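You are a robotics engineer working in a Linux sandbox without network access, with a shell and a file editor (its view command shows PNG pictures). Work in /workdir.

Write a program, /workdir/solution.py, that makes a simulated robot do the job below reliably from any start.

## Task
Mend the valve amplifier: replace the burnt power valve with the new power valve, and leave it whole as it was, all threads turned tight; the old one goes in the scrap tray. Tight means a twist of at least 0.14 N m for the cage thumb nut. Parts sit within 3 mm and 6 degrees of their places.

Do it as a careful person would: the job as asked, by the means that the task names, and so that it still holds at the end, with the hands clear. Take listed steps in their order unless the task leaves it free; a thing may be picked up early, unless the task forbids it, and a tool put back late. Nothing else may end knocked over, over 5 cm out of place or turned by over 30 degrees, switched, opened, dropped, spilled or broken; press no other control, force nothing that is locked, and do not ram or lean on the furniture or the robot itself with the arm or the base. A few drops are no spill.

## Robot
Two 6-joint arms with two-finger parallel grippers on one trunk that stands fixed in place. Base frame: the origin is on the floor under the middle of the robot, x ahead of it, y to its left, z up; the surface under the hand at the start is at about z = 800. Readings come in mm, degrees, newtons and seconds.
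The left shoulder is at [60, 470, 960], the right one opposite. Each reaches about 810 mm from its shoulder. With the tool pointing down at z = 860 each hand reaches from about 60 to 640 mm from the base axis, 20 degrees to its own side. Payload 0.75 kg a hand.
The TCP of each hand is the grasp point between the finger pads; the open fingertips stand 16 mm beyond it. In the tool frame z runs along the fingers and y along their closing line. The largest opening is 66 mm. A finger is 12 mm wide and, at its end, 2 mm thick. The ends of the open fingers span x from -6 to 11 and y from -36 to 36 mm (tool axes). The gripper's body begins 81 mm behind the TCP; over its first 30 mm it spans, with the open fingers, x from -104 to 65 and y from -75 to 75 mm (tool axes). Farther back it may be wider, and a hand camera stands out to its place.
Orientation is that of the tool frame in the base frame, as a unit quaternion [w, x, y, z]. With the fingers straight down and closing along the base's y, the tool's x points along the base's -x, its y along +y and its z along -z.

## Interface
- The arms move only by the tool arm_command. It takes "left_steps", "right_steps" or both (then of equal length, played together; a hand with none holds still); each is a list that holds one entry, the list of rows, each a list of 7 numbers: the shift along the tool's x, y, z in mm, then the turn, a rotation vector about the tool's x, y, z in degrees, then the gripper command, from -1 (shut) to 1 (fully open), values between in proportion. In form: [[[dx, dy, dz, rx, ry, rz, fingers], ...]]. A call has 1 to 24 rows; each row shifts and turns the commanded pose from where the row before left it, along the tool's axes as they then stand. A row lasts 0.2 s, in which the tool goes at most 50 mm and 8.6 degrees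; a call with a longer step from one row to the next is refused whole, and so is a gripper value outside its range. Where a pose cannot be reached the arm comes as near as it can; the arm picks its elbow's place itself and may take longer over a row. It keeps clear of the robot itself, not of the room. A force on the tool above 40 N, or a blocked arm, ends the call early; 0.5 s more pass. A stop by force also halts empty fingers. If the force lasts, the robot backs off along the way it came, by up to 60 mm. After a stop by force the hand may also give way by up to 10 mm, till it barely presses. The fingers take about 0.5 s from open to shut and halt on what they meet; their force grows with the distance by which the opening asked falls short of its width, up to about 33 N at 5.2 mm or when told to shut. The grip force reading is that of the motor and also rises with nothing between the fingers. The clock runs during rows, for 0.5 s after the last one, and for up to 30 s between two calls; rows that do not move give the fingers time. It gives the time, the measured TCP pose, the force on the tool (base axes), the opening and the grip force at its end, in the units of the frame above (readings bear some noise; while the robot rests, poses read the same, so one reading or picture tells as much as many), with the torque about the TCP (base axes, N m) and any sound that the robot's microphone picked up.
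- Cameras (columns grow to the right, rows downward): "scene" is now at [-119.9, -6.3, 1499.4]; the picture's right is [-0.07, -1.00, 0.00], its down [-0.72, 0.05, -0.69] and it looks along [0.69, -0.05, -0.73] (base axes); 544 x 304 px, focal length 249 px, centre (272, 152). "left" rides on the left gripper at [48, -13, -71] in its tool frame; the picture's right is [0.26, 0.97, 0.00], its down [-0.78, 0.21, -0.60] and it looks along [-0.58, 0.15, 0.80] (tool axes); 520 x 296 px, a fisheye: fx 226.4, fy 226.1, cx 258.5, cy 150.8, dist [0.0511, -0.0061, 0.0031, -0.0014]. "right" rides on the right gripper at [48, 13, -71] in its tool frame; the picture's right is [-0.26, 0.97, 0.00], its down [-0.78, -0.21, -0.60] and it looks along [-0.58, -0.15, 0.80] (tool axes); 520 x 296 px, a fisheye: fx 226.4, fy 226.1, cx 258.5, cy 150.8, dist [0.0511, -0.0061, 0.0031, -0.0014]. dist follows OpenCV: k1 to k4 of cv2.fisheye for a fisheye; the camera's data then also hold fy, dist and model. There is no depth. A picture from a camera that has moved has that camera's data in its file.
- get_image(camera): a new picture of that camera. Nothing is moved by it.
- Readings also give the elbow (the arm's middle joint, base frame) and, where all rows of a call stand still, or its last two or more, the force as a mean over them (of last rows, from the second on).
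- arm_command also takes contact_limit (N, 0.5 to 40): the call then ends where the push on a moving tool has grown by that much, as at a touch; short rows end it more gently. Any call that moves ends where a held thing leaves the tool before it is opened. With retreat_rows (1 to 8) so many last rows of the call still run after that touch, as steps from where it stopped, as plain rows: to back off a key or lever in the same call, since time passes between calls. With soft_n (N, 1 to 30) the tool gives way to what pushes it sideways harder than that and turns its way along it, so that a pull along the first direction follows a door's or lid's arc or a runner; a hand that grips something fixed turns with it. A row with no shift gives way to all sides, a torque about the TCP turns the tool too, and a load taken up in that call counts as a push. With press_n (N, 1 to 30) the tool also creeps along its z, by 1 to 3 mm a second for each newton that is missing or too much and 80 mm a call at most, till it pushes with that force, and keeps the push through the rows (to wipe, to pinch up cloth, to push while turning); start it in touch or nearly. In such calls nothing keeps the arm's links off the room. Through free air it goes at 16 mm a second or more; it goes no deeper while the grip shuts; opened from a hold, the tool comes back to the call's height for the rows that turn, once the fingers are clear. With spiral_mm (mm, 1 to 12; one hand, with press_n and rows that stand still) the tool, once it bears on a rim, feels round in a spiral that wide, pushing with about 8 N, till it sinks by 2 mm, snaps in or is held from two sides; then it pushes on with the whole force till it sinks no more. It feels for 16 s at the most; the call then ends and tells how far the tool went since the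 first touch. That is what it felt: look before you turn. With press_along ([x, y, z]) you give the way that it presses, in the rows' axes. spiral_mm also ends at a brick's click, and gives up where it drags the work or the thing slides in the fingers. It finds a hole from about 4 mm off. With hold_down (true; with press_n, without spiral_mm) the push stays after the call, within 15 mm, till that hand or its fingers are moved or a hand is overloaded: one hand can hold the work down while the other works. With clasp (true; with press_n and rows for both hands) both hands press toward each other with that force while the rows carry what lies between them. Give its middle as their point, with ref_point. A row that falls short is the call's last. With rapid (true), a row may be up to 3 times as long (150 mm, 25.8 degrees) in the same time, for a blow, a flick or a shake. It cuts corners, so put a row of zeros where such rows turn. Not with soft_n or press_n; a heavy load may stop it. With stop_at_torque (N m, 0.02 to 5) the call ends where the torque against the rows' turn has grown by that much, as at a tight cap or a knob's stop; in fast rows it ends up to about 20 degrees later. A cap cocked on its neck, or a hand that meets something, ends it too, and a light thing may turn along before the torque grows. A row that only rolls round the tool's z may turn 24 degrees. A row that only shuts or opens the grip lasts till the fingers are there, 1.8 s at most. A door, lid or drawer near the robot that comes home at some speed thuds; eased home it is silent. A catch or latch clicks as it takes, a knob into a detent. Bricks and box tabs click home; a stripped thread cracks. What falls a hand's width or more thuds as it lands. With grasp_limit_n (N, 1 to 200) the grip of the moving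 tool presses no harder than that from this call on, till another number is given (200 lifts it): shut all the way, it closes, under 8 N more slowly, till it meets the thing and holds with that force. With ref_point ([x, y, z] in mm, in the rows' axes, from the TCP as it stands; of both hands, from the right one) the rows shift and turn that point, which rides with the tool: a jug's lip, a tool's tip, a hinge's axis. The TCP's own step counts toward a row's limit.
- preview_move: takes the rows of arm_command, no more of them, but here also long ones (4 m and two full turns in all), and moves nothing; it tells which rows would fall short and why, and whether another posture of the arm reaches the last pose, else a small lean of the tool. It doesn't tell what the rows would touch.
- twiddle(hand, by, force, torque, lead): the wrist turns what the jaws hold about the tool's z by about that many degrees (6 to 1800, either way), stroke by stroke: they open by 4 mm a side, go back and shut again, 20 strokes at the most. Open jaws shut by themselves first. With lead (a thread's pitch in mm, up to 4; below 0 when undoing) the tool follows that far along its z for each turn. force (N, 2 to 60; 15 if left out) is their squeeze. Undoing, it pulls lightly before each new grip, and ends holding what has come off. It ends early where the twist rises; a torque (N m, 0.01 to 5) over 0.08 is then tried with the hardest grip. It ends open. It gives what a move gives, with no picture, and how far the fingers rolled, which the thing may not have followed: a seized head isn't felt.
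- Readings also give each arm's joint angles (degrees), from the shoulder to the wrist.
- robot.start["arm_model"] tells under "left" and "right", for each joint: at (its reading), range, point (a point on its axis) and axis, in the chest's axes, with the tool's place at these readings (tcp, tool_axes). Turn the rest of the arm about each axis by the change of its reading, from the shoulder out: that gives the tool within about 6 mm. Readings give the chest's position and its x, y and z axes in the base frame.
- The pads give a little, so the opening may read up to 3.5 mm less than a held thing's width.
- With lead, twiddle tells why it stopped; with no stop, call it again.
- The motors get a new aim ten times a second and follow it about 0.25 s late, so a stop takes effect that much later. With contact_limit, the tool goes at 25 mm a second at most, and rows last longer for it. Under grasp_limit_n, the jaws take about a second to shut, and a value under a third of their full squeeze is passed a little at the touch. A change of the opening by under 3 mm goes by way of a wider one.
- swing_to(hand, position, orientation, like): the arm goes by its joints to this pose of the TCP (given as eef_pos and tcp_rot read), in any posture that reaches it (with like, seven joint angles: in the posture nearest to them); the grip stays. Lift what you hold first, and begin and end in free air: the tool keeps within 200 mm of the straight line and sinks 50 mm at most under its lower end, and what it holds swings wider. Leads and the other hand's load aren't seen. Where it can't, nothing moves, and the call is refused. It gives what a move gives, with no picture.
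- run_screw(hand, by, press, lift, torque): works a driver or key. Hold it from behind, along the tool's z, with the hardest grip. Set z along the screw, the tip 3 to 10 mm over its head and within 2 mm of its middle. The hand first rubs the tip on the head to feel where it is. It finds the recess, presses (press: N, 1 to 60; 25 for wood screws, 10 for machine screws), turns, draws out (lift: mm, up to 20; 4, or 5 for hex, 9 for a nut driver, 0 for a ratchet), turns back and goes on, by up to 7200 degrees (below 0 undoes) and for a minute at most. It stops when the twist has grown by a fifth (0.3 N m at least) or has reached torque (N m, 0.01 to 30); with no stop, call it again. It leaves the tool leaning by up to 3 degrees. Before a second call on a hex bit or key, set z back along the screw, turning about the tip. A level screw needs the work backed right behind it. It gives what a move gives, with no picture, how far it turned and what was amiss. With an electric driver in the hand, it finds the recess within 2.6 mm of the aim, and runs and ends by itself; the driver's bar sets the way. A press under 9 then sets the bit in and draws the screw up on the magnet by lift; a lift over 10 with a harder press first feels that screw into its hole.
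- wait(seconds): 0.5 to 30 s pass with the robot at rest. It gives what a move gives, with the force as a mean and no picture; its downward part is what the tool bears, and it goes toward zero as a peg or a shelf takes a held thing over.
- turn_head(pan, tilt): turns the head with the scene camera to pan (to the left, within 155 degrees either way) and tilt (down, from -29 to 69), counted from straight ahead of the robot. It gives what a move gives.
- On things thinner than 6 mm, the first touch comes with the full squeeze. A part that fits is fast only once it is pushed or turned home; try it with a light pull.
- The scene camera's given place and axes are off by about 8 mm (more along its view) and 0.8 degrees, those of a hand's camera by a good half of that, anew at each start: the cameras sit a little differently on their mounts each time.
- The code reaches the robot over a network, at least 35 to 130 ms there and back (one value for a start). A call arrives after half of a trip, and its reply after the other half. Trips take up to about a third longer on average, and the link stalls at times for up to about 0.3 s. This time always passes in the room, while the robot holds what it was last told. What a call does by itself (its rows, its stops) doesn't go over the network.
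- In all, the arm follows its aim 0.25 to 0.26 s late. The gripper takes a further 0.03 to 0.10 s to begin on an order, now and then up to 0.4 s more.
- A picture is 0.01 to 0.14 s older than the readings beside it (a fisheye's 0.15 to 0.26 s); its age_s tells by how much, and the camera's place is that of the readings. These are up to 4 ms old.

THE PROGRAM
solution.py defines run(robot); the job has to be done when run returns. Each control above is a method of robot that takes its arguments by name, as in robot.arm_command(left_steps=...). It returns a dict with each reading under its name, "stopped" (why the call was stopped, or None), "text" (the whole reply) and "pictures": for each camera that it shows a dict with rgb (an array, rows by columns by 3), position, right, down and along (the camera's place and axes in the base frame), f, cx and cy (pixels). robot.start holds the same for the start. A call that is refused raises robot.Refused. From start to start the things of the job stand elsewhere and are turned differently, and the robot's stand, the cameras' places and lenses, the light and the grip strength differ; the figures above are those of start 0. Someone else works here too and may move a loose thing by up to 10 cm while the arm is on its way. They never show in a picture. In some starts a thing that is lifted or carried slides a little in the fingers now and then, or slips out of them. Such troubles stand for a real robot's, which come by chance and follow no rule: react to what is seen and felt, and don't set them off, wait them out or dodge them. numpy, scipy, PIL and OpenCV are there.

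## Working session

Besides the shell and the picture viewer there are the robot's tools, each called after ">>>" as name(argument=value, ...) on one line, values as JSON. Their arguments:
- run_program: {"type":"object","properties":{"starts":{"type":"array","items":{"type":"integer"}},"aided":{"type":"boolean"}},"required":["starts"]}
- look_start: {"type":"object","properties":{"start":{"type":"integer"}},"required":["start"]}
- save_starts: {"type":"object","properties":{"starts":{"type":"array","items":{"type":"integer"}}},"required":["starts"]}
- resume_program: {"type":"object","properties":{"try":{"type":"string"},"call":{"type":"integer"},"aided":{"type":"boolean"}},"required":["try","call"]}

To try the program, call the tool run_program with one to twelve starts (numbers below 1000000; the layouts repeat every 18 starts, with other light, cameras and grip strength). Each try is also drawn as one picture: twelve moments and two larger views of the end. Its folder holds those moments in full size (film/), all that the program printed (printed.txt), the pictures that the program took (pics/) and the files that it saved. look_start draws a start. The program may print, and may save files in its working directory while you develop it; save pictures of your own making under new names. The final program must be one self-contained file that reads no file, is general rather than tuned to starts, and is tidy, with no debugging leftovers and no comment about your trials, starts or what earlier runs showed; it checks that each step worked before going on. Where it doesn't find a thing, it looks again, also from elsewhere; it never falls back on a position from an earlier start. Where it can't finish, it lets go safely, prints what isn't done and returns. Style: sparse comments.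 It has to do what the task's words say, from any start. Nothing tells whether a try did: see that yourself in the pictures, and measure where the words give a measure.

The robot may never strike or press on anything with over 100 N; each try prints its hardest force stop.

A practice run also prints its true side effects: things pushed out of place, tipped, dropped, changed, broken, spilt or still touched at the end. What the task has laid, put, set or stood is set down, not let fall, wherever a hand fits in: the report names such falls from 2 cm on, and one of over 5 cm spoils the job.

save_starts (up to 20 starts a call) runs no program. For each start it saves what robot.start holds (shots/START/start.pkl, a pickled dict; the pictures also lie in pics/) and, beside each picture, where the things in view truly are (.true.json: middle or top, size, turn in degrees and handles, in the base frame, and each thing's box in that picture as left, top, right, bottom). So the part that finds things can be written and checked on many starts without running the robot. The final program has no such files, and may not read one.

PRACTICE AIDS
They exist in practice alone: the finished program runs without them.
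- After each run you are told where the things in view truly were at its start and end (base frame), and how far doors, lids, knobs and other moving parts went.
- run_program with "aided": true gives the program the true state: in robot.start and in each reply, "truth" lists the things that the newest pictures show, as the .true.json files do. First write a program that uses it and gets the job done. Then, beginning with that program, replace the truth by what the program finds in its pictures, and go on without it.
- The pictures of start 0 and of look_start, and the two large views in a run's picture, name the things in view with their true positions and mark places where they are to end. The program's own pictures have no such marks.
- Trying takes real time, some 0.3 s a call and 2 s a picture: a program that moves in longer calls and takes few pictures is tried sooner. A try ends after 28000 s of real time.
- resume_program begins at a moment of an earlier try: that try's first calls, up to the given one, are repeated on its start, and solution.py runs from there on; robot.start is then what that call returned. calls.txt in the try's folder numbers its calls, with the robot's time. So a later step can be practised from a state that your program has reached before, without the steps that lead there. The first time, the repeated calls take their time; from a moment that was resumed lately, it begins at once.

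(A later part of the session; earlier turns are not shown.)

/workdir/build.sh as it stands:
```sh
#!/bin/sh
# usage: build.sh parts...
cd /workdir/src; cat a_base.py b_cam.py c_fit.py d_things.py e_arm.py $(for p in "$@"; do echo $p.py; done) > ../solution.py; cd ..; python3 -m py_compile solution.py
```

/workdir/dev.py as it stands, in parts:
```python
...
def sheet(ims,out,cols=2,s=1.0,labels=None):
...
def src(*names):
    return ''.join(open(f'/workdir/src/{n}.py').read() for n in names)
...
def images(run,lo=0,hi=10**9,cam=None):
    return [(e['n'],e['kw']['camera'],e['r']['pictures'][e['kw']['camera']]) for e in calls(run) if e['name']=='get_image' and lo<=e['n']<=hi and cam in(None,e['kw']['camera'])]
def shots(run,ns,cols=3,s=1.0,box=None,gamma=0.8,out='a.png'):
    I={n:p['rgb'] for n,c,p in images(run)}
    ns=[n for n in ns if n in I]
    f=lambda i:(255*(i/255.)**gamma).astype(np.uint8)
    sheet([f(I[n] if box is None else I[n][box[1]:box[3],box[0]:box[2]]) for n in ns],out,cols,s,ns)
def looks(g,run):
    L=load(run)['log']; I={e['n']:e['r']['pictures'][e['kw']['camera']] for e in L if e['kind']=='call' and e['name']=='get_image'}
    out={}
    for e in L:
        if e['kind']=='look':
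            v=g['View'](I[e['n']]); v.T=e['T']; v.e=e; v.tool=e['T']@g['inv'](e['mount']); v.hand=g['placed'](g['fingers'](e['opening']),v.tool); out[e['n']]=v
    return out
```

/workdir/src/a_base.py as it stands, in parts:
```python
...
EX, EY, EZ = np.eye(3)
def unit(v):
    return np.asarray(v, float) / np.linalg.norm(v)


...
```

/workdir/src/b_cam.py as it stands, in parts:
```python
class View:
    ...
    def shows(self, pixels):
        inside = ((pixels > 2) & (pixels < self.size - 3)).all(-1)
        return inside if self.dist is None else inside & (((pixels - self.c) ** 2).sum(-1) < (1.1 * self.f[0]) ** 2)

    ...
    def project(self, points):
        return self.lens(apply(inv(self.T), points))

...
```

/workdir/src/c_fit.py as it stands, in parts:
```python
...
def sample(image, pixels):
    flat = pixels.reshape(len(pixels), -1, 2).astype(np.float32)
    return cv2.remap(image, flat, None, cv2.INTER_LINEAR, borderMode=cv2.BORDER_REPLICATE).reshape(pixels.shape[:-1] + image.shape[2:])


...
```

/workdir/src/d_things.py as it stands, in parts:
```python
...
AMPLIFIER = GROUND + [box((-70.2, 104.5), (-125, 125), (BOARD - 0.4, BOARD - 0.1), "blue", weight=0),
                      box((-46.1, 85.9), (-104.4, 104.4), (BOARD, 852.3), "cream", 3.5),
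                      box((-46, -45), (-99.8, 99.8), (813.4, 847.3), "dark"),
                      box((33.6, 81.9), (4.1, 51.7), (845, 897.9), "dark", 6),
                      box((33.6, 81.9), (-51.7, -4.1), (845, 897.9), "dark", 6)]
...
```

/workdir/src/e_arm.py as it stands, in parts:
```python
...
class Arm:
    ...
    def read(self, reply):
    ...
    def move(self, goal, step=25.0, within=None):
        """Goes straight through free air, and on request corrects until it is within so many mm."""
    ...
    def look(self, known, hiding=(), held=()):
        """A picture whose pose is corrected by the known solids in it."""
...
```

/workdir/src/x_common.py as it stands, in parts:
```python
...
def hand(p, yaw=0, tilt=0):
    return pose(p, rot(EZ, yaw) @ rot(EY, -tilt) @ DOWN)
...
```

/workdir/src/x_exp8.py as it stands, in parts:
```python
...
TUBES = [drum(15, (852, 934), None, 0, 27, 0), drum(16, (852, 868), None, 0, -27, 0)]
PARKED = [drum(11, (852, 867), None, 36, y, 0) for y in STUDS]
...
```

>>> resume_program(try="011_start0", call=337, aided=true)

```text
start 0: the program ran to its end; ended at 675 s after 4 calls; force stops 0; side effects: va valve burnt is still touched; picture: runs/012_start0/film.png
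truly, at the start (base frame, mm): valve cage middle [355.0, 80.0, 900.0], turned -90.0 degrees; power valve middle [355.0, 107.0, 895.0], turned -90.0 degrees; power valve middle [490.0, -143.0, 839.0], turned 159.0 degrees; cage thumb nut middle [355.0, 168.0, 864.0], turned -90.0 degrees; cage thumb nut middle [355.0, -8.0, 864.0], turned -90.0 degrees; burnt power valve middle [355.0, 53.0, 895.0], turned -90.0 degrees; scrap tray top [352.0, -142.0, 813.0], turned 121.0 degrees; valve amplifier middle [375.0, 80.0, 854.0], turned -90.0 degrees; amplifier service board middle [360.0, 80.0, 812.0], turned -90.0 degrees; scrap tray middle [352.0, -142.0, 821.0], turned 121.0 degrees; pickup bobbin middle [525.0, 90.0, 807.0], turned -87.0 degrees; cell tester middle [550.0, 230.0, 814.0], turned -90.0 degrees; pickup bobbin middle [575.0, 90.0, 807.0], turned -88.0 degrees; guitar bridge middle [530.0, -25.0, 806.0], turned -90.0 degrees; jack plug middle [518.0, 350.0, 807.0], turned -90.0 degrees; pick punch lever middle [553.0, -250.0, 880.0], turned to -0.0 degrees (shut 0.0, open 10.0)
truly, at the end (base frame, mm): valve cage middle [350.0, 275.0, 856.0], turned 1.0 degrees; power valve middle [352.0, 107.0, 895.0], turned -89.0 degrees; power valve middle [490.0, -143.0, 839.0], turned 159.0 degrees; cage thumb nut middle [388.0, 168.0, 860.0], turned 24.0 degrees; cage thumb nut middle [391.0, -8.0, 860.0], turned -56.0 degrees; burnt power valve middle [289.0, 212.0, 1040.0], turned -89.0 degrees; scrap tray top [352.0, -142.0, 813.0], turned 120.0 degrees; valve amplifier middle [373.0, 80.0, 854.0], turned -89.0 degrees; scrap tray middle [352.0, -142.0, 821.0], turned 120.0 degrees; amplifier service board middle [360.0, 80.0, 812.0], turned -90.0 degrees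; guitar bridge middle [530.0, -25.0, 806.0], turned -90.0 degrees; pickup bobbin middle [525.0, 90.0, 807.0], turned -87.0 degrees; plastic card middle [540.0, -140.0, 801.0], turned -89.0 degrees; brass slide middle [600.0, -25.0, 825.0], turned -90.0 degrees; pickup bobbin middle [575.0, 90.0, 807.0], turned -88.0 degrees; pick punch lever middle [553.0, -250.0, 880.0], turned to -0.0 degrees (shut 0.0, open 10.0)
truly, parts that move: pick punch lever turns from 0 (shut) to 10 (open) degrees: -0 at the start, -0 to -0 on the way, -0 at the end; cell tester test button slides from 0 (shut) to 3 (open) mm: -0 at the start, -0 to -0 on the way, -0 at the end
Traceback (most recent call last):
  File "solution.py", line 715, in run
    _run(p)
    ~~~~^^^
  File "solution.py", line 645, in run
    R.move(hand((0, -40, 950), 45, 0)); R.look(AMPLIFIER, PARKED + TUBES)
    ~~~~~~^^^^^^^^^^^^^^^^^^^^^^^^^^^^
  File "solution.py", line 546, in move
    stopped = self.follow(self.line(goal, step))
                          ~~~~~~~~~^^^^^^^^^^^^
  File "solution.py", line 540, in line
    raise Trouble(f"the {self.side} arm can't reach there")
<run_path>.Trouble: the right arm can't reach there
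```

```bash
cd /workdir && python3 - <<'EOF'
s=open('src/x_exp8.py').read()
s=s.replace("""    R.move(hand((0, -40, 950), 45, 0)); R.look(AMPLIFIER, PARKED + TUBES)
    R.move(hand((0, -32, 895), 45, 0)); R.look(AMPLIFIER, PARKED + TUBES)
    R.move(hand((0, -32, 990), 45, 0))""","""    R.move(hand((0, -45, 950), 45, 15)); R.look(AMPLIFIER, PARKED + TUBES)
    R.move(hand((0, -38, 895), 45, 10)); R.look(AMPLIFIER, PARKED + TUBES)
    R.move(hand((-10, -50, 990), 45, 15))""")
open('src/x_exp8.py','w').write(s)
EOF
./build.sh x_common x_exp8 x_log
```

```text
(no output)
```

>>> resume_program(try="011_start0", call=337, aided=true)

```text
start 0: the program ran to its end; ended at 871 s after 137 calls; force stops 0; side effects: va valve burnt is still touched; picture: runs/013_start0/film.png
truly, at the start (base frame, mm): valve cage middle [355.0, 80.0, 900.0], turned -90.0 degrees; power valve middle [355.0, 107.0, 895.0], turned -90.0 degrees; power valve middle [490.0, -143.0, 839.0], turned 159.0 degrees; cage thumb nut middle [355.0, 168.0, 864.0], turned -90.0 degrees; cage thumb nut middle [355.0, -8.0, 864.0], turned -90.0 degrees; burnt power valve middle [355.0, 53.0, 895.0], turned -90.0 degrees; scrap tray top [352.0, -142.0, 813.0], turned 121.0 degrees; valve amplifier middle [375.0, 80.0, 854.0], turned -90.0 degrees; amplifier service board middle [360.0, 80.0, 812.0], turned -90.0 degrees; scrap tray middle [352.0, -142.0, 821.0], turned 121.0 degrees; pickup bobbin middle [525.0, 90.0, 807.0], turned -87.0 degrees; cell tester middle [550.0, 230.0, 814.0], turned -90.0 degrees; pickup bobbin middle [575.0, 90.0, 807.0], turned -88.0 degrees; guitar bridge middle [530.0, -25.0, 806.0], turned -90.0 degrees; jack plug middle [518.0, 350.0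, 807.0], turned -90.0 degrees; pick punch lever middle [553.0, -250.0, 880.0], turned to -0.0 degrees (shut 0.0, open 10.0)
truly, at the end (base frame, mm): valve cage middle [350.0, 275.0, 856.0], turned 1.0 degrees; power valve middle [352.0, 107.0, 895.0], turned -89.0 degrees; power valve middle [490.0, -143.0, 839.0], turned 159.0 degrees; cage thumb nut middle [388.0, 168.0, 860.0], turned 24.0 degrees; cage thumb nut middle [391.0, -8.0, 860.0], turned -56.0 degrees; burnt power valve middle [356.0, 53.0, 927.0], turned -89.0 degrees; scrap tray top [352.0, -142.0, 813.0], turned 120.0 degrees; valve amplifier middle [373.0, 80.0, 854.0], turned -89.0 degrees; amplifier service board middle [360.0, 80.0, 812.0], turned -90.0 degrees; pickup bobbin middle [525.0, 90.0, 807.0], turned -87.0 degrees; scrap tray middle [352.0, -142.0, 821.0], turned 120.0 degrees; guitar bridge middle [530.0, -25.0, 806.0], turned -90.0 degrees; pickup bobbin middle [575.0, 90.0, 807.0], turned -88.0 degrees; brass slide middle [600.0, -25.0, 825.0], turned -90.0 degrees; cell tester test button middle [577.0, 202.0, 824.0], slid to -0.0 (shut 0.0, open 3.0); cell tester middle [550.0, 230.0, 814.0], turned -90.0 degrees
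truly, parts that move: pick punch lever turns from 0 (shut) to 10 (open) degrees: -0 at the start, -0 to -0 on the way, -0 at the end; cell tester test button slides from 0 (shut) to 3 (open) mm: -0 at the start, -0 to -0 on the way, -0 at the end
```

```bash
cd /workdir && sed 's/sag.*F \[/F [/; s/np.float64//' runs/013*/notes.txt | cut -c1-150; python3 -c "
from dev import *
ns=[n for n,c,p in images('013_start0')]; print(ns)
shots('013_start0',ns[:6],cols=2,s=1.8)
"
```

```text
  [341] look right True (82, (0.62), array([-0.27, -0.18, -0.2 ]))
  [343] look right True (69, (0.57), array([-1.6 ,  0.68,  0.09]))
  [345] look right True (63, (0.46), array([-0.27,  0.26,  0.37]))
[[293.0, 72.0, 1021.0, -89.0, 1]]
[[295.0, 55.0, 1024.0, -90.0, 45]]
[[293.0, 77.0, 1007.0, -95.0, 80]]
  [359] look left True (61, (0.62), array([-0.44,  0.06,  0.33]))
[370] over err [-0.56  0.75 -0.27] [ 0.2   0.17 -0.02] F [-1.2  0.4  0. ] [ 0.04 -0.06 -0.04] 25.9
[371] push -90 0 err [ 0.8  -0.57 14.31] [-0.12  0.01 -0.02] F [0.5 0.6 1.8] [ 0.07  0.06 -0.01] 25.9
[372] push -90 0 err [ 0.8  -0.66 13.3 ] [-0.12 -0.16 -0.01] F [ 1.  -1.8  0.6] [0.04 0.11 0.  ] 25.9
[373] push -90 0 err [-0.    0.08  7.32] [-0.12  0.   -0.  ] F [ 0.  -0.6  0.5] [0.12 0.01 0.  ] 25.9
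[374] push -90 0 err [ 0.39 -0.13  5.62] [-0.12  0.   -0.  ] F [-1.7  2.1  0.8] [ 0.02  0.01 -0.01] 25.9
[375] push -90 0 err [0.09 0.2  2.32] [-0.12 -0.16  0.01] F [ 0.  -0.5  1.9] [ 0.05  0.06 -0.01] 25.9
[376] push -90 0 err [0.09 0.2  0.84] [0.04 0.   0.01] F [-3.   4.3 -0.6] [-0.07  0.02 -0.02] 25.9
[377] push -90 0 err [ 0.28 -0.21  0.73] [-0.12  0.    0.01] F [0.5 0.  2.9] [0.16 0.04 0.03] 25.9
[378] push -90 0 err [ 0.28 -0.   -0.58] [-0.2  -0.08  0.01] F [ 0.   0.4 13.3] [0.2  0.17 0.  ] 25.9
[379] push -90 0 err [ 0.38 -0.1  -0.59] [-0.2  -0.24  0.01] F [-0.4  1.7 13.9] [0.23 0.17 0.01] 25.9
[[353.0, 53.0, 895.0, -89.0, 0]] [[373.0, 80.0, 854.0, -89.0, 0]]
[381] pull err [ 0.18 -0.1   0.92] [-0.12 -0.16  0.01] F [-1.   0.9 -1.7] [-0.09 -0.06  0.02] 25.9
[382] pull err [-0.01  0.21  1.32] [-0.12 -0.16  0.01] F [-0.8  0.8 -1.8] [-0.1  -0.05 -0.02] 25.9
[383] pull err [ 0.38 -0.31  2.01] [-0.2  -0.24  0.01] F [ 1.  -0.9 -1.7] [-0.07 -0.09  0.01] 25.9
[384] pull err [ 0.39 -0.22  4.42] [-0.2  -0.08  0.  ] F [-0.7  1.2 -2.2] [-0.05 -0.04  0.01] 25.9
[385] pull err [ 0.09 -0.02  4.93] [ 0.04  0.   -0.  ] F [-0.2  1.5 -1.5] [-0.03 -0.06 -0.04] 25.9
  [388] look left True (60, (0.62), array([-0.04, -0.22, -0.03]))
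[394] over err [-0.35 -0.22 -0.25] [ 0.07  0.17 -0.08] F [ 2.6 -2.9  1. ] [0.08 0.01 0.  ] 25.9
[395] push -45 0 err [-0.86  0.42 13.86] [ 0.07  0.17 -0.07] F [-0.3  0.4  0.3] [0.07 0.06 0.01] 25.9
[396] push -45 0 err [-0.67  0.13 10.36] [ 0.18  0.12 -0.07] F [-1.2  1.6  0. ] [0.06 0.05 0.01] 25.9
[397] push -45 0 err [-0.09 -0.07  6.04] [-0.12 -0.   -0.06] F [ 2.1 -0.9  0.9] [0.09 0.01 0.04] 25.9
[398] push -45 0 err [-0.08  0.32  6.26] [ 0.03  0.06 -0.06] F [-1.7  2.5 -1. ] [-0.08 -0.08 -0.02] 25.9
[399] push -45 0 err [-0.28  0.25  3.25] [-0.01 -0.05 -0.05] F [0.2 0.  0.5] [-0.04  0.02  0.  ] 25.9
[400] push -45 0 err [-0.19  0.05  3.04] [-0.16 -0.11 -0.05] F [-0.9  1.8 -0.5] [ 0.09 -0.01 -0.02] 25.9
[401] push -45 0 err [ 0.1  -0.16  0.84] [-0.16 -0.11 -0.05] F [-0.5  1.3  1.4] [ 0.08  0.11 -0.02] 25.9
[402] push -45 0 err [ 0.1  -0.05 -0.47] [-0.2  -0.22 -0.05] F [ 0.6 -0.4 14. ] [ 0.19  0.15 -0.02] 25.9
[403] push -45 0 err [ 0.1  -0.05 -0.37] [-0.2  -0.22 -0.05] F [ 1.6 -1.  12.3] [ 0.18 -0.01 -0.03] 25.9
[[353.0, 53.0, 895.0, -44.0, 0]] [[373.0, 80.0, 854.0, -89.0, 0]]
[405] pull err [-0.09  0.25  3.41] [-0.35 -0.28 -0.05] F [ 1.8 -2.7 -1.9] [-0.06 -0.03  0.  ] 25.9
[406] pull err [-0.57  0.66  6.39] [-0.5  -0.34 -0.05] F [ 1.8 -2.6 -1.6] [-0.07 -0.03  0.  ] 25.9
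[407] pull err [-0.57  0.75 10.26] [-0.81 -0.46 -0.1 ] F [ 1.3 -1.5 -0.8] [-0.09 -0.04  0.01] 25.9
[408] pull err [-1.35  0.87 14.14] [-0.95 -0.53 -0.1 ] F [ 3.7 -3.3 -1.4] [ 0.02  0.   -0.02] 25.9
[409] pull err [-1.94  1.68 15.94] [-1.02 -0.37 -0.06] F [ 1.5 -1.5 -1.7] [-0.08 -0.05  0.03] 25.9
  [412] look left True (63, (0.62), array([ 0.59,  0.02, -0.02]))
[420] over err [-0.3  -0.19  0.43] [-0.05 -0.1   0.09] F [ 1.5 -1.4  0.5] [ 0.08  0.02 -0.01] 25.9
[421] push 0 0 err [-0.62  0.14 10.28] [0.3  0.12 0.1 ] F [-1.5  1.2 -0.8] [-0.01 -0.04  0.01] 25.9
[422] push 0 0 err [-0.62  0.16  8.26] [0.19 0.01 0.11] F [ 3.2 -5.3 -1.3] [0.01 0.03 0.03] 25.9
[423] push 0 0 err [-0.83  0.17  6.35] [-0.04  0.01  0.11] F [ 1.  -1.2 -0.4] [-0.03 -0.02  0.  ] 25.9
[424] push 0 0 err [-0.53  0.16  5.47] [0.07 0.12 0.23] F [-1.7  1.6  0.3] [-0.03  0.04  0.05] 25.9
[425] push 0 0 err [-0.44  0.47  0.56] [-0.16  0.01  0.24] F [ 1.4 -1.6  3.2] [0.04 0.03 0.01] 25.9
[426] push 0 0 err [-0.34  0.37  0.67] [0.07 0.01 0.24] F [-2.8  3.9  0. ] [-0.08 -0.04 -0.02] 25.9
[427] push 0 0 err [-0.55 -0.02 -0.43] [-0.04  0.01  0.12] F [-2.6  2.7  4.9] [0.21 0.   0.02] 25.9
[428] push 0 0 err [-0.45 -0.22 -0.44] [-0.16  0.01  0.12] F [-1.   2.1 12.9] [ 0.2   0.19 -0.03] 25.9
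[429] push 0 0 err [-0.45 -0.22 -0.55] [-0.16 -0.11  0.13] F [-1.4  0.7 13.9] [0.14 0.23 0.03] 25.9
[[353.0, 53.0, 895.0, 1.0, 0]] [[373.0, 80.0, 854.0, -89.0, 0]]
[431] pull err [-0.64  0.29  1.64] [-0.16 -0.22  0.12] F [ 1.9 -2.5 -0.7] [0.05 0.02 0.  ] 25.9
[432] pull err [-0.83  0.19  2.83] [-0.16 -0.22  0.12] F [ 2.  -2.3 -1.2] [-0.02 -0.05  0.01] 25.9
[433] pull err [-0.53  0.38  4.33] [-0.16 -0.22  0.12] F [ 1.4 -1.2 -1.5] [-0.01 -0.02 -0.01] 25.9
[434] pull err [-0.82  0.28  6.43] [-0.16 -0.22  0.12] F [ 2.  -2.9 -0.6] [0.06 0.04 0.03] 25.9
[435] pull err [-0.92  0.58  8.41] [-0.27 -0.34  0.12] F [ 3.1 -4.2 -1.5] [ 0.03  0.02 -0.03] 25.9
  [438] look left True (64, (0.65), array([-0.25,  0.07, -0.07]))
[439] over err [-0.02 -0.   -0.1 ] [-0.06 -0.02 -0.12] F [ 0.3  0.1 -0.8] [-0.05 -0.06  0.  ] 25.9
[440] push -90 1.5 err [-0.03  0.32 14.38] [-0.3  -0.1  -0.02] F [ 0.5 -1.6  1.8] [0.09 0.07 0.02] 25.9
[441] push -90 1.5 err [ 1.44 -1.41 12.57] [-0.38 -0.35 -0.02] F [-1.9  3.6 -0.6] [-0.08 -0.04 -0.03] 25.9
[442] push -90 1.5 err [ 1.04 -1.3  11.16] [-0.55 -0.35 -0.01] F [ 2.5 -2.  13.9] [0.19 0.03 0.  ] 25.9
[443] push -90 1.5 err [ 1.04 -1.19 11.14] [-0.71 -0.51 -0.01] F [ 2.6 -2.4 14.1] [ 0.19  0.06 -0.02] 25.9
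[[356.0, 51.0, 906.0, -89.0, 1]] [[373.0, 80.0, 854.0, -89.0, 0]]
[445] pull err [ 0.76 -0.49 12.75] [-0.46 -0.43 -0.01] F [-0.5 -0.8 -2.6] [-0.1  -0.07 -0.01] 25.9
[446] pull err [ 0.76 -0.5  15.96] [-0.38 -0.35 -0.02] F [ 0.8 -1.2 -2.5] [-0.06 -0.05  0.  ] 25.9
[447] pull err [ 0.97 -0.82 18.86] [-0.38 -0.35 -0.03] F [ 1.8 -1.7 -0.3] [0.01 0.02 0.04] 25.9
[448] pull err [ 0.78 -0.33 20.58] [-0.22 -0.18 -0.03] F [ 2.1 -2.5 -2.7] [0.03 0.   0.  ] 25.9
[449] pull err [ 1.28 -1.04 24.14] [-0.38 -0.51 -0.04] F [ 3.1 -4.7 -0.1] [ 0.06  0.07 -0.02] 25.9
  [452] look left True (61, (0.64), array([-0.48, -0.02,  0.  ]))
[463] over err [-0.   -0.02 -1.2 ] [-0.07 -0.01 -0.  ] F [ 0.4 -0.7 -0.4] [-0.03 -0.02 -0.03] 25.9
[464] push -90 3 err [ 0.28 -0.22 14.42] [0.01 0.07 0.  ] F [0.1 0.  1.1] [ 0.04  0.05 -0.01] 25.9
[465] push -90 3 err [ 0.58 -0.51 12.2 ] [-0.07 -0.18  0.01] F [ 1.2 -1.3  0. ] [0.06 0.07 0.  ] 25.9
[466] push -90 3 err [ 0.37 -0.71 11.3 ] [-0.23 -0.01 -0.07] F [-1.5  0.3  5.5] [0.08 0.   0.03] 25.9
[467] push -90 3 err [ 0.65 -1.4  10.84] [-0.8  -0.42  0.02] F [ 0.8 -2.5 14.3] [0.15 0.14 0.  ] 25.9
[[356.0, 51.0, 906.0, -89.0, 2]] [[373.0, 80.0, 854.0, -89.0, 0]]
[469] pull err [ 0.87 -1.12 14.84] [-0.63 -0.42  0.01] F [-0.3  0.3 -2.1] [-0.07 -0.05 -0.02] 25.9
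[470] pull err [ 0.58 -0.92 16.86] [-0.47 -0.26  0.  ] F [-0.4 -1.  -2.4] [-0.05 -0.06  0.03] 25.9
[471] pull err [ 0.29 -0.03 18.88] [-0.31 -0.1  -0.  ] F [ 1.4 -1.8 -1.4] [ 0.   -0.03 -0.03] 25.9
[472] pull err [-0.38  0.78 20.8 ] [0.01 0.07 0.07] F [-0.2 -0.2 -2.3] [-0.06 -0.03  0.  ] 25.9
[473] pull err [-0.47  1.27 23.62] [0.17 0.23 0.06] F [ 1.  -1.5 -0.7] [0.04 0.04 0.01] 25.9
calls 474 cpu 1.9289655 clock 871.2
[341, 343, 345, 350, 352, 354, 359, 380, 388, 404, 412, 430, 438, 444, 452, 468]
```

View /workdir/tmp/a.png

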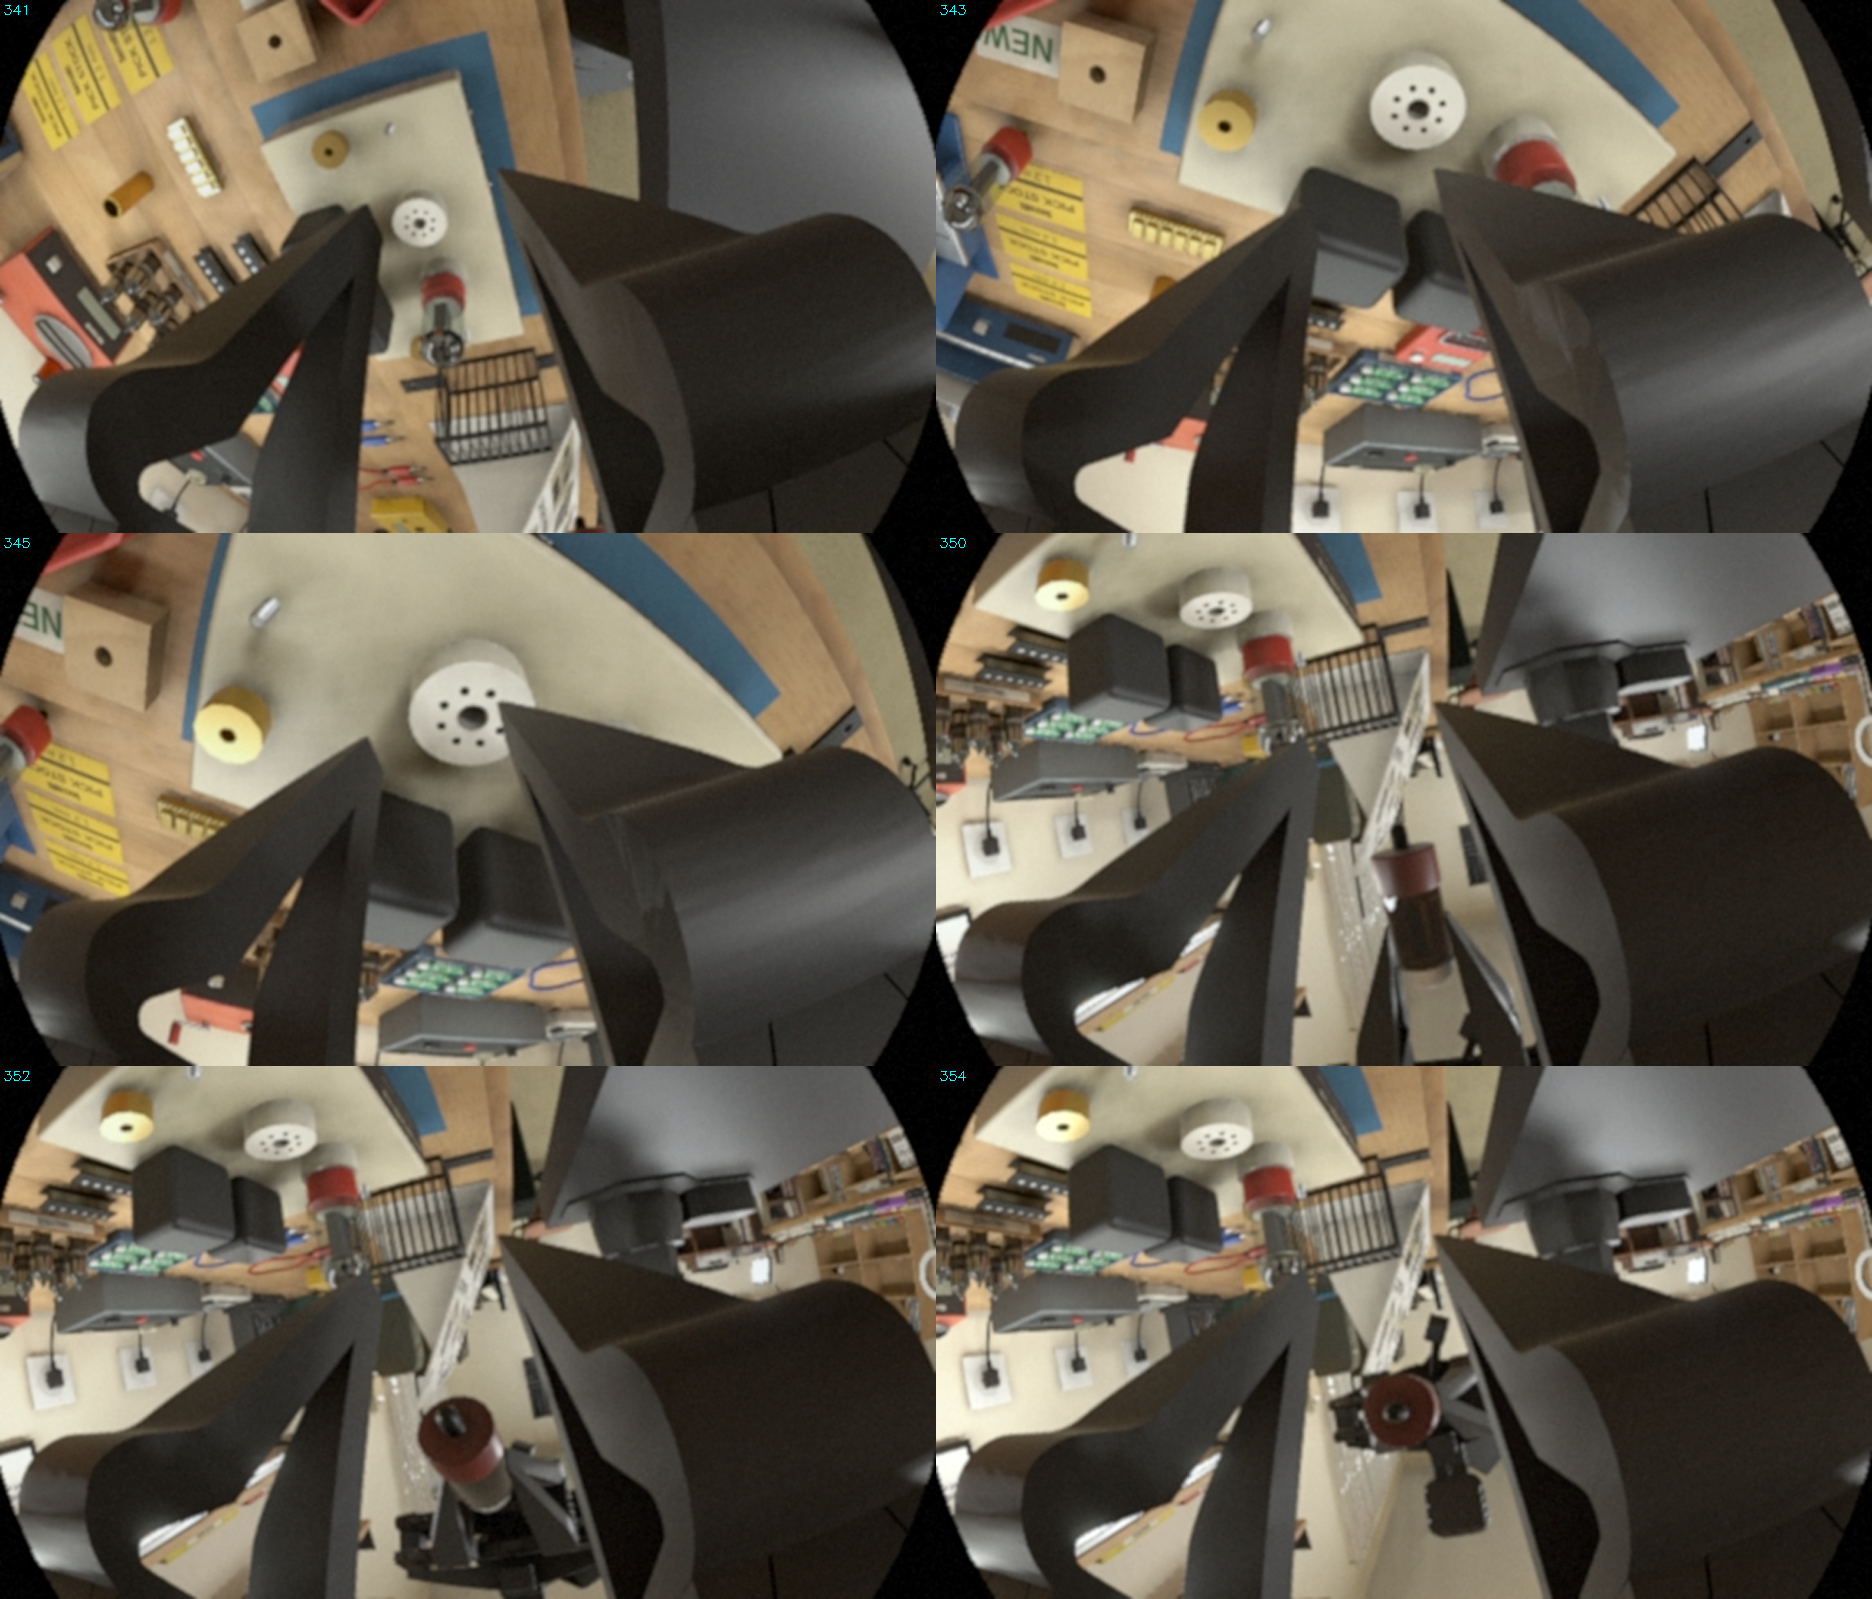

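```bash
cd /workdir && python3 -c "
from dev import *
I={n:p['rgb'] for n,c,p in images('013_start0')}
J={n:p['rgb'] for n,c,p in images('011_start0')}
g=lambda i,l,t,w=80,h=100:(255*(i[t:t+h,l:l+w]/255.)**0.6).astype(np.uint8)
sheet([g(I[350],225,155),g(I[352],220,175),g(I[354],220,150),g(I[345],222,50),g(J[310],200,65),g(J[310],278,90),g(J[303],215,70),g(J[308],260,10,80,130)[:100]],'a.png',4,5)
"; ls runs/013_start0/film start0/pics pics | head -60
```

```text
pics:

runs/013_start0/film:
00_666s.png
01_701s.png
02_701s.png
03_739s.png
04_739s.png
05_779s.png
06_779s.png
07_823s.png
08_823s.png
09_867s.png
10_867s.png
11_871s.png

start0/pics:
000_left.json
000_left.png
000_right.json
000_right.png
000_scene.json
000_scene.png
```

View /workdir/tmp/a.png

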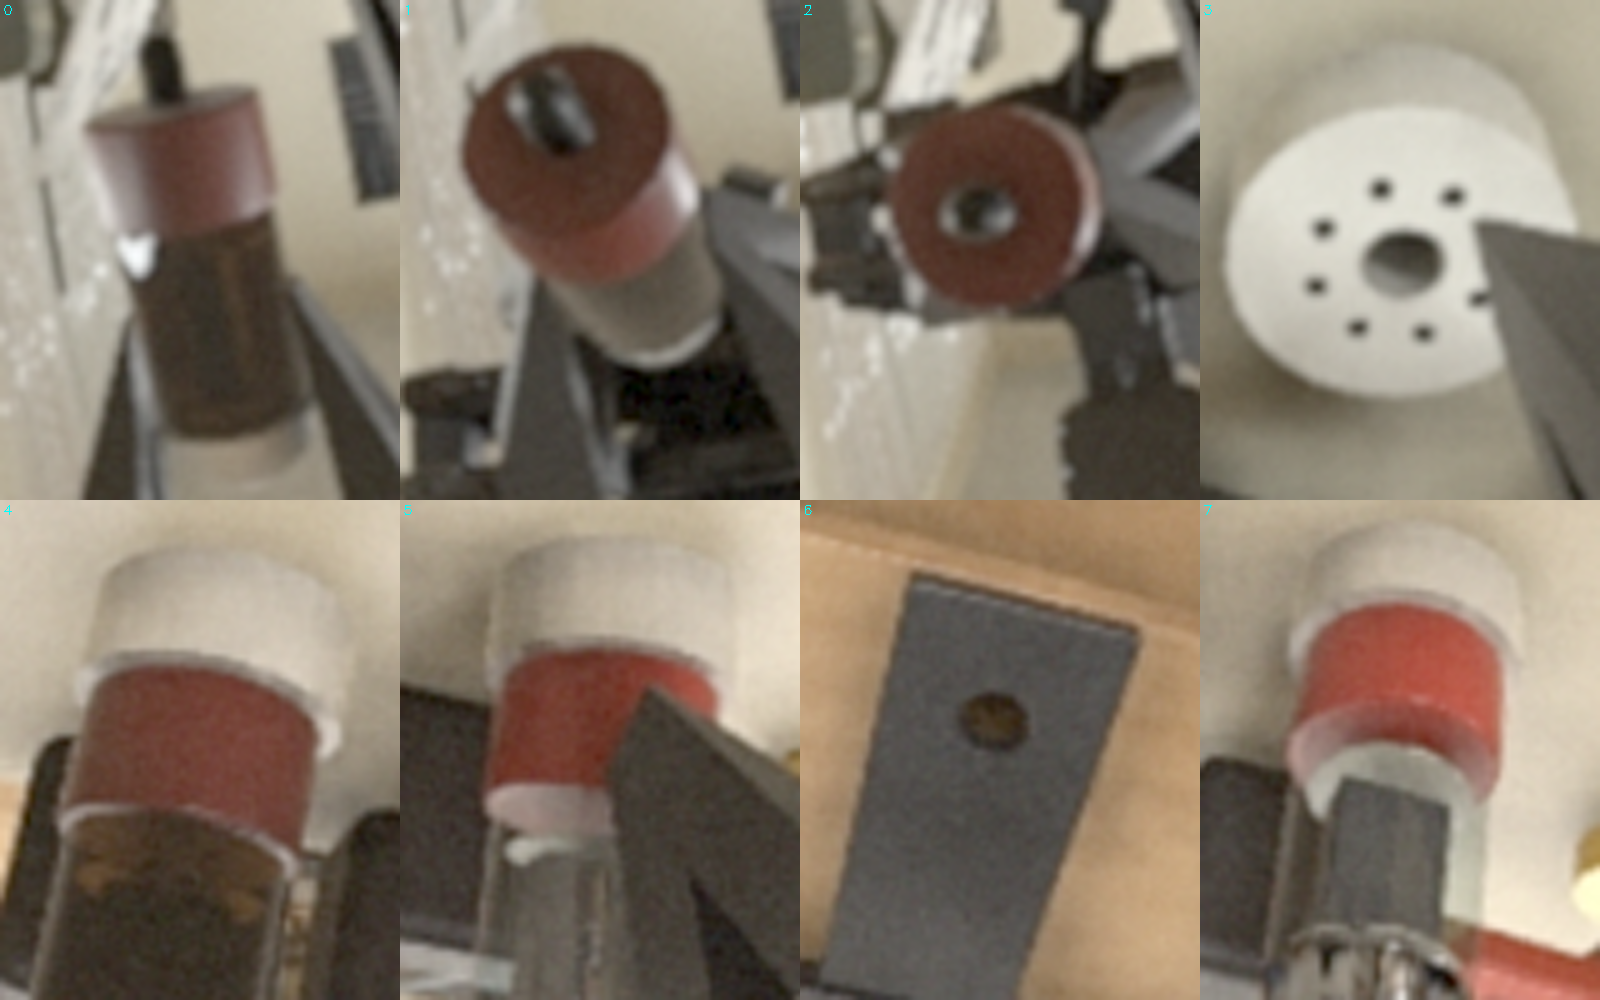

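View /workdir/runs/013_start0/film.png

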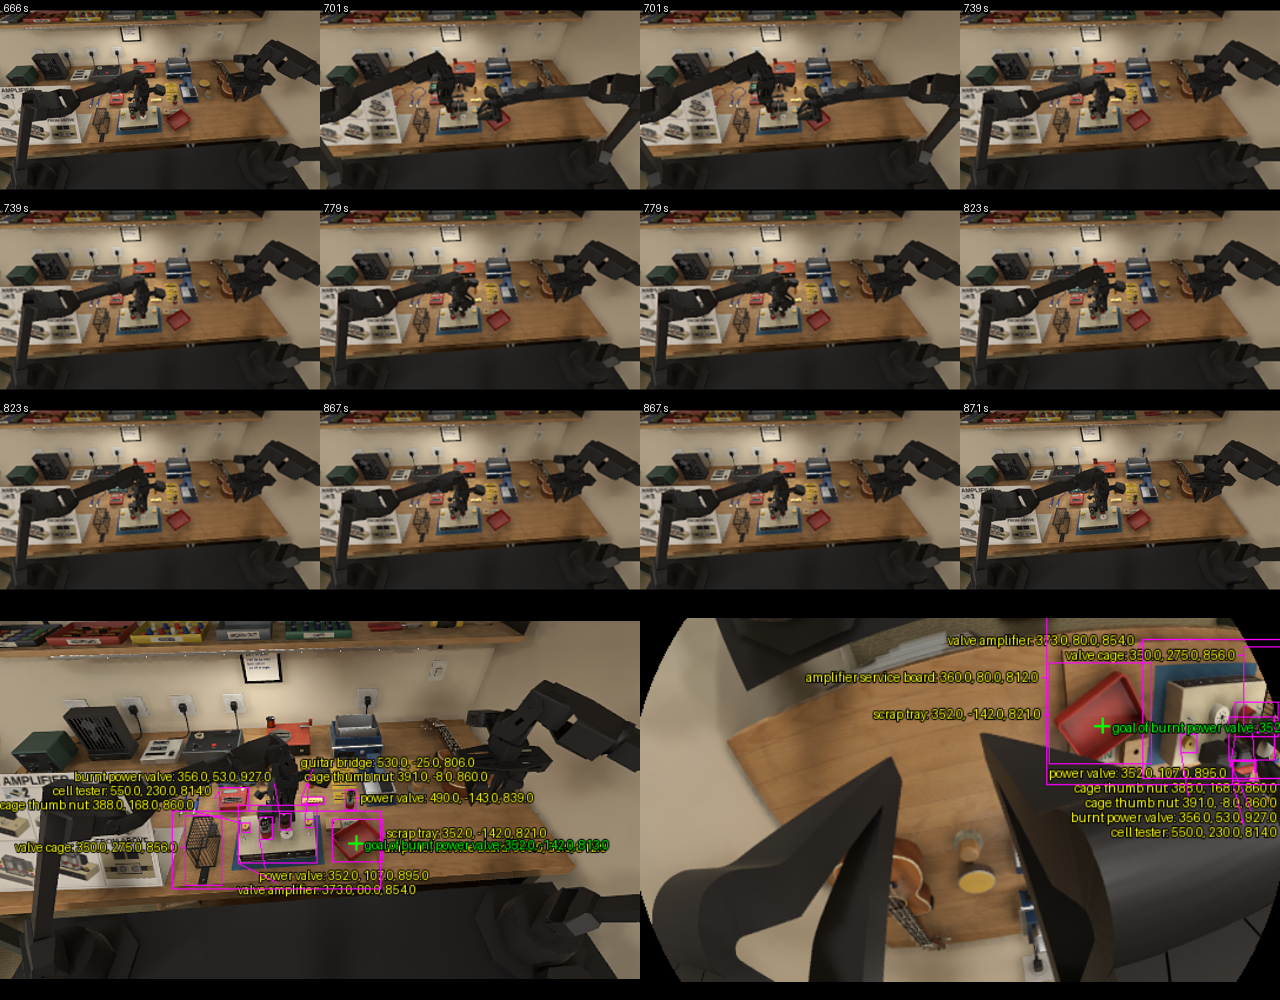

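```bash
cd /workdir && cat shapefit.py; cat > t.py <<'EOF'
from dev import *
exec(src('a_base','b_cam','c_fit','d_things'))
V=looks(globals(),'013_start0'); W=looks(globals(),'011_start0')
def ortho(v,z,x0,y0,w,s=10):
    g=(np.arange(w*s)-w*s/2+.5)/s
    X,Y=np.meshgrid(x0-g,y0-g,indexing='ij')
    P=np.stack([X,Y,np.full_like(X,z)],-1)
    im=sample(v.rgb,v.project(P)); im=(255*(im/255)**0.7).astype(np.uint8)
    for k in range(0,w*s,5*s):
        for j in range(0,w*s,5*s): cv2.circle(im,(k,j),1,(0,255,255),-1)
    return im
def side(v,x0,y0,z0,w,s=10):
    g=(np.arange(w*s)-w*s/2+.5)/s
    d=v.T[:2,3]-(x0,y0); d=unit(d); t=np.array([-d[1],d[0]])
    Z,U=np.meshgrid(z0-g,g,indexing='ij')
    P=np.stack([x0+U*t[0],y0+U*t[1],Z],-1)
    im=sample(v.rgb,v.project(P)); im=(255*(im/255)**0.7).astype(np.uint8)
    for k in range(0,w*s,5*s):
        for j in range(0,w*s,5*s): cv2.circle(im,(k,j),1,(0,255,255),-1)
    return im
sheet([ortho(V[343],866,0,-27,50),ortho(V[345],866,0,-27,50),ortho(V[341],866,0,-27,50),side(W[310],0,-27,895,100,5),side(W[310],0,27,895,100,5),side(W[308],0,27,895,100,5)],'a.png',3)
print(W[310].T[:3,3],W[308].T[:3,3])
EOF
python3 t.py
```

```text
# joint fit of shape parameters and group poses
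import numpy as np
from scipy.spatial import cKDTree
def shapefit(g,build,p,sig,groups,spans,verbose=True):
    """groups: dicts(T0,pivot,prior,x,scenes=[(view,arg,others)]); build(p,arg)->solids"""
    p=np.array(p,float); p00=p.copy(); n=len(p); free=[i for i in range(n) if sig[i]>0]
    for span in spans:
        Hs=np.diag(1/np.array(sig)[free]**2); bs=Hs@(p00-p)[free]; keep=[]; res=[]
        cache={}
        for G in groups:
            x=G.setdefault('x',np.zeros(6)); T=g['twist'](x,G['pivot'])@G['T0']; A=[];B=[];O=[];W=[]
            for view,arg,others in G['scenes']:
                if arg not in cache:
                    cache[arg]=[build(p,arg)]+[build(p+0.3*np.eye(n)[i],arg) for i in free]
                base=cache[arg][0]; body=g['placed'](base,T)
                e=g['visible_edges'](view,body,others(T) if callable(others) else others)
                if len(e.points)==0: continue
                off,q=g['find_edges'](view,e,span); eye=view.T[:3,3]
                ray=(e.points-eye)/np.linalg.norm(e.points-eye,axis=1)[:,None]
                Jp=np.zeros((len(off),len(free)))
                for c in range(len(free)):
                    for k,s in enumerate(cache[arg][c+1]):
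                        m=e.owner==k
                        if not m.any() or (s.radius==base[k].radius and np.array_equal(s.points,base[k].points)): continue
                        P,N=s.at(T).outline(eye,1.5/view.f[0])
                        if len(P)==0: continue
                        r=(P-eye)/np.linalg.norm(P-eye,axis=1)[:,None]; j=cKDTree(r).query(ray[m])[1]
                        Jp[m,c]=((r[j]-ray[m])*N[j]).sum(1)*view.f[0]/0.3*((N[j]*e.normals[m]).sum(1)>0.95)
                A.append(g['edge_rows'](view,e,G['pivot']+x[:3]));B.append(Jp);O.append(off);W.append(q*e.weight)
            if not A: continue
            A,B,O,W=np.vstack(A),np.vstack(B),np.concatenate(O),np.concatenate(W)
            w=W/(1+(O/max(0.6,span/2))**2)**2/max(1,span/3)**2
            S=np.linalg.inv(G['prior']); Hxx=A.T@(A*w[:,None])+S; Hxp=A.T@(B*w[:,None]); bx=A.T@(w*O)-S@x
            K=np.linalg.inv(Hxx); Hs+=B.T@(B*w[:,None])-Hxp.T@K@Hxp; bs+=B.T@(w*O)-Hxp.T@K@bx
            keep.append((G,K,bx,Hxp)); res.append(O[W>0.3]); G['rms']=np.median(np.abs(O[W>0.3])) if (W>0.3).any() else 9; G['n']=(W>0.3).sum()
        d=np.linalg.solve(Hs,bs); p[free]+=d
        for G,K,bx,Hxp in keep:
            s=K@(bx-Hxp@d); G['x']=np.r_[G['x'][:3]+s[:3],g['log'](g['exp'](s[3:])@g['exp'](G['x'][3:]))]
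        r=np.concatenate(res)
        if verbose: print(span,len(r),'med %.2f'%np.median(np.abs(r)),p.round(1))
    sd=np.zeros(n); sd[free]=np.sqrt(np.diag(np.linalg.inv(Hs)))
    return p,sd
[-129.99  -31.98  924.6 ] [-121.36   -9.96  983.73]
```

View /workdir/tmp/a.png

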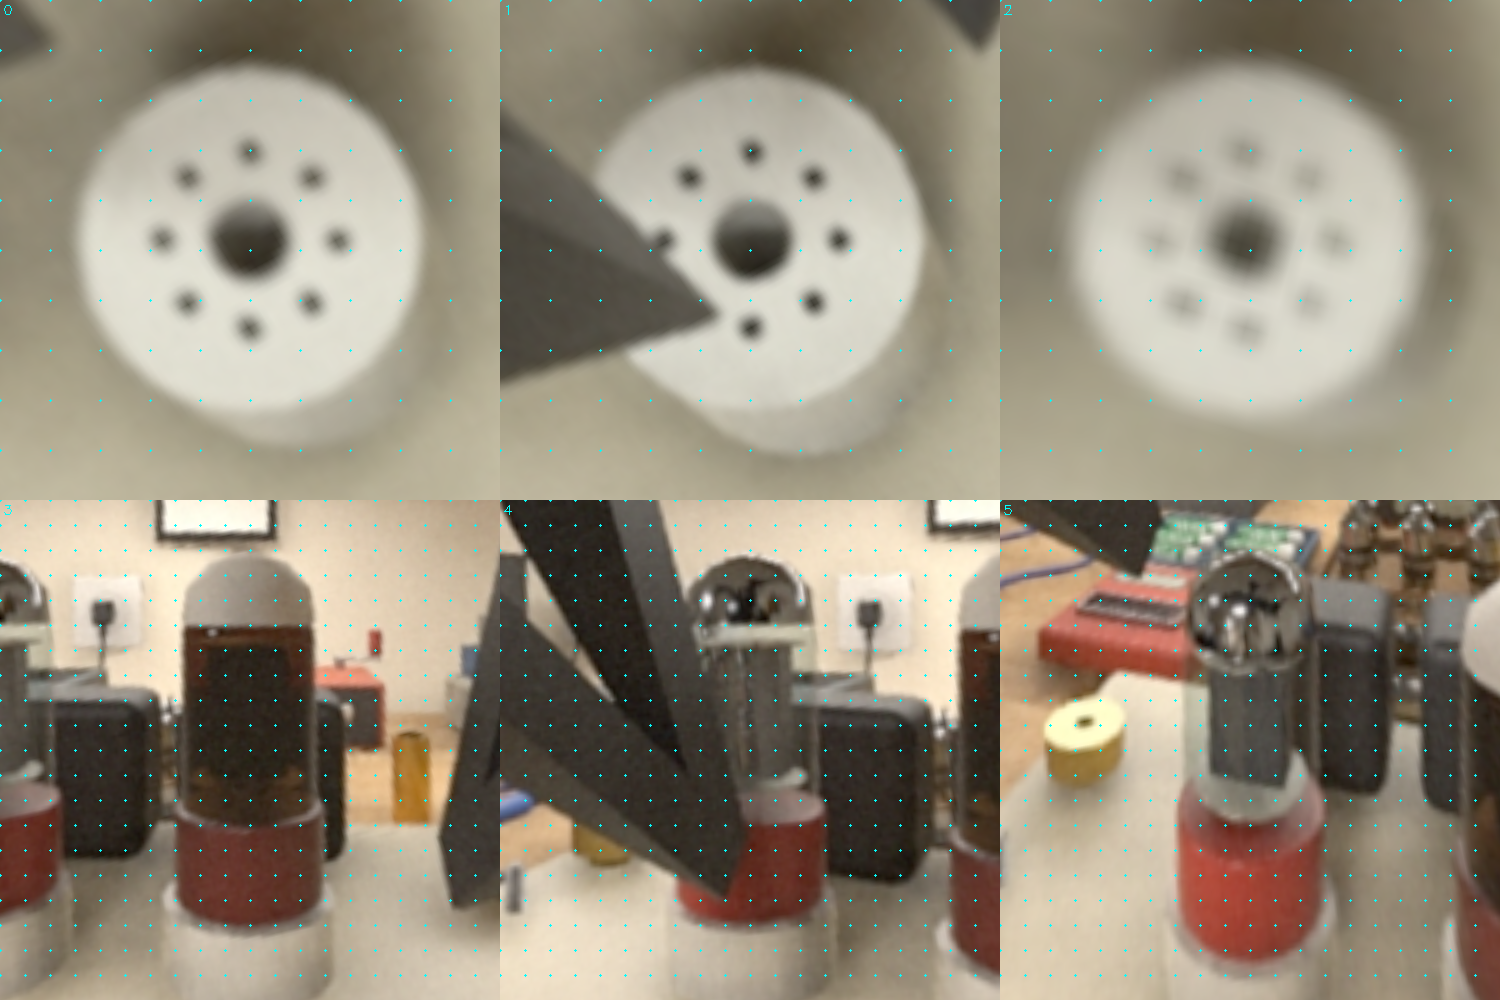

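```bash
cd /workdir && cat >> dev.py <<'EOF'
def rect(g,v,O,u,w,size,s=6,step=10,gamma=0.6):
    """picture rectified on the plane O + a*u (right) + b*w (up)"""
    a=(np.arange(int(size[0]*s))+.5)/s-size[0]/2; b=size[1]/2-(np.arange(int(size[1]*s))+.5)/s
    P=np.array(O,float)+a[None,:,None]*np.array(u,float)+b[:,None,None]*np.array(w,float)
    px=v.project(P); im=g['sample'](v.rgb,px)*v.shows(px)[...,None]; im=np.ascontiguousarray((255*(im/255)**gamma).astype(np.uint8))
    for k in np.arange(-(size[0]//2//step)*step,size[0]/2,step):
        for j in np.arange(-(size[1]//2//step)*step,size[1]/2,step):
            cv2.circle(im,(int((k+size[0]/2)*s),int((size[1]/2-j)*s)),2 if k==0 or j==0 else 1,(255,0,0) if k==0 and j==0 else (0,255,255),-1)
    return im
EOF
cat > t.py <<'EOF'
from dev import *
exec(src('a_base','b_cam','c_fit','d_things'))
G=globals()
W=looks(G,'011_start0'); U=looks(G,'010_start0')
sheet([rect(G,W[272],(0,0,946),-EY,EX,(120,70)),rect(G,W[261],(0,0,946),-EY,EX,(120,70)),
 rect(G,U[107],(0,51,900),-EX,EZ,(120,110)),rect(G,U[111],(-25,0,900),-EY,EZ,(120,110))],'a.png',2)
EOF
python3 t.py
```

```text
(no output)
```

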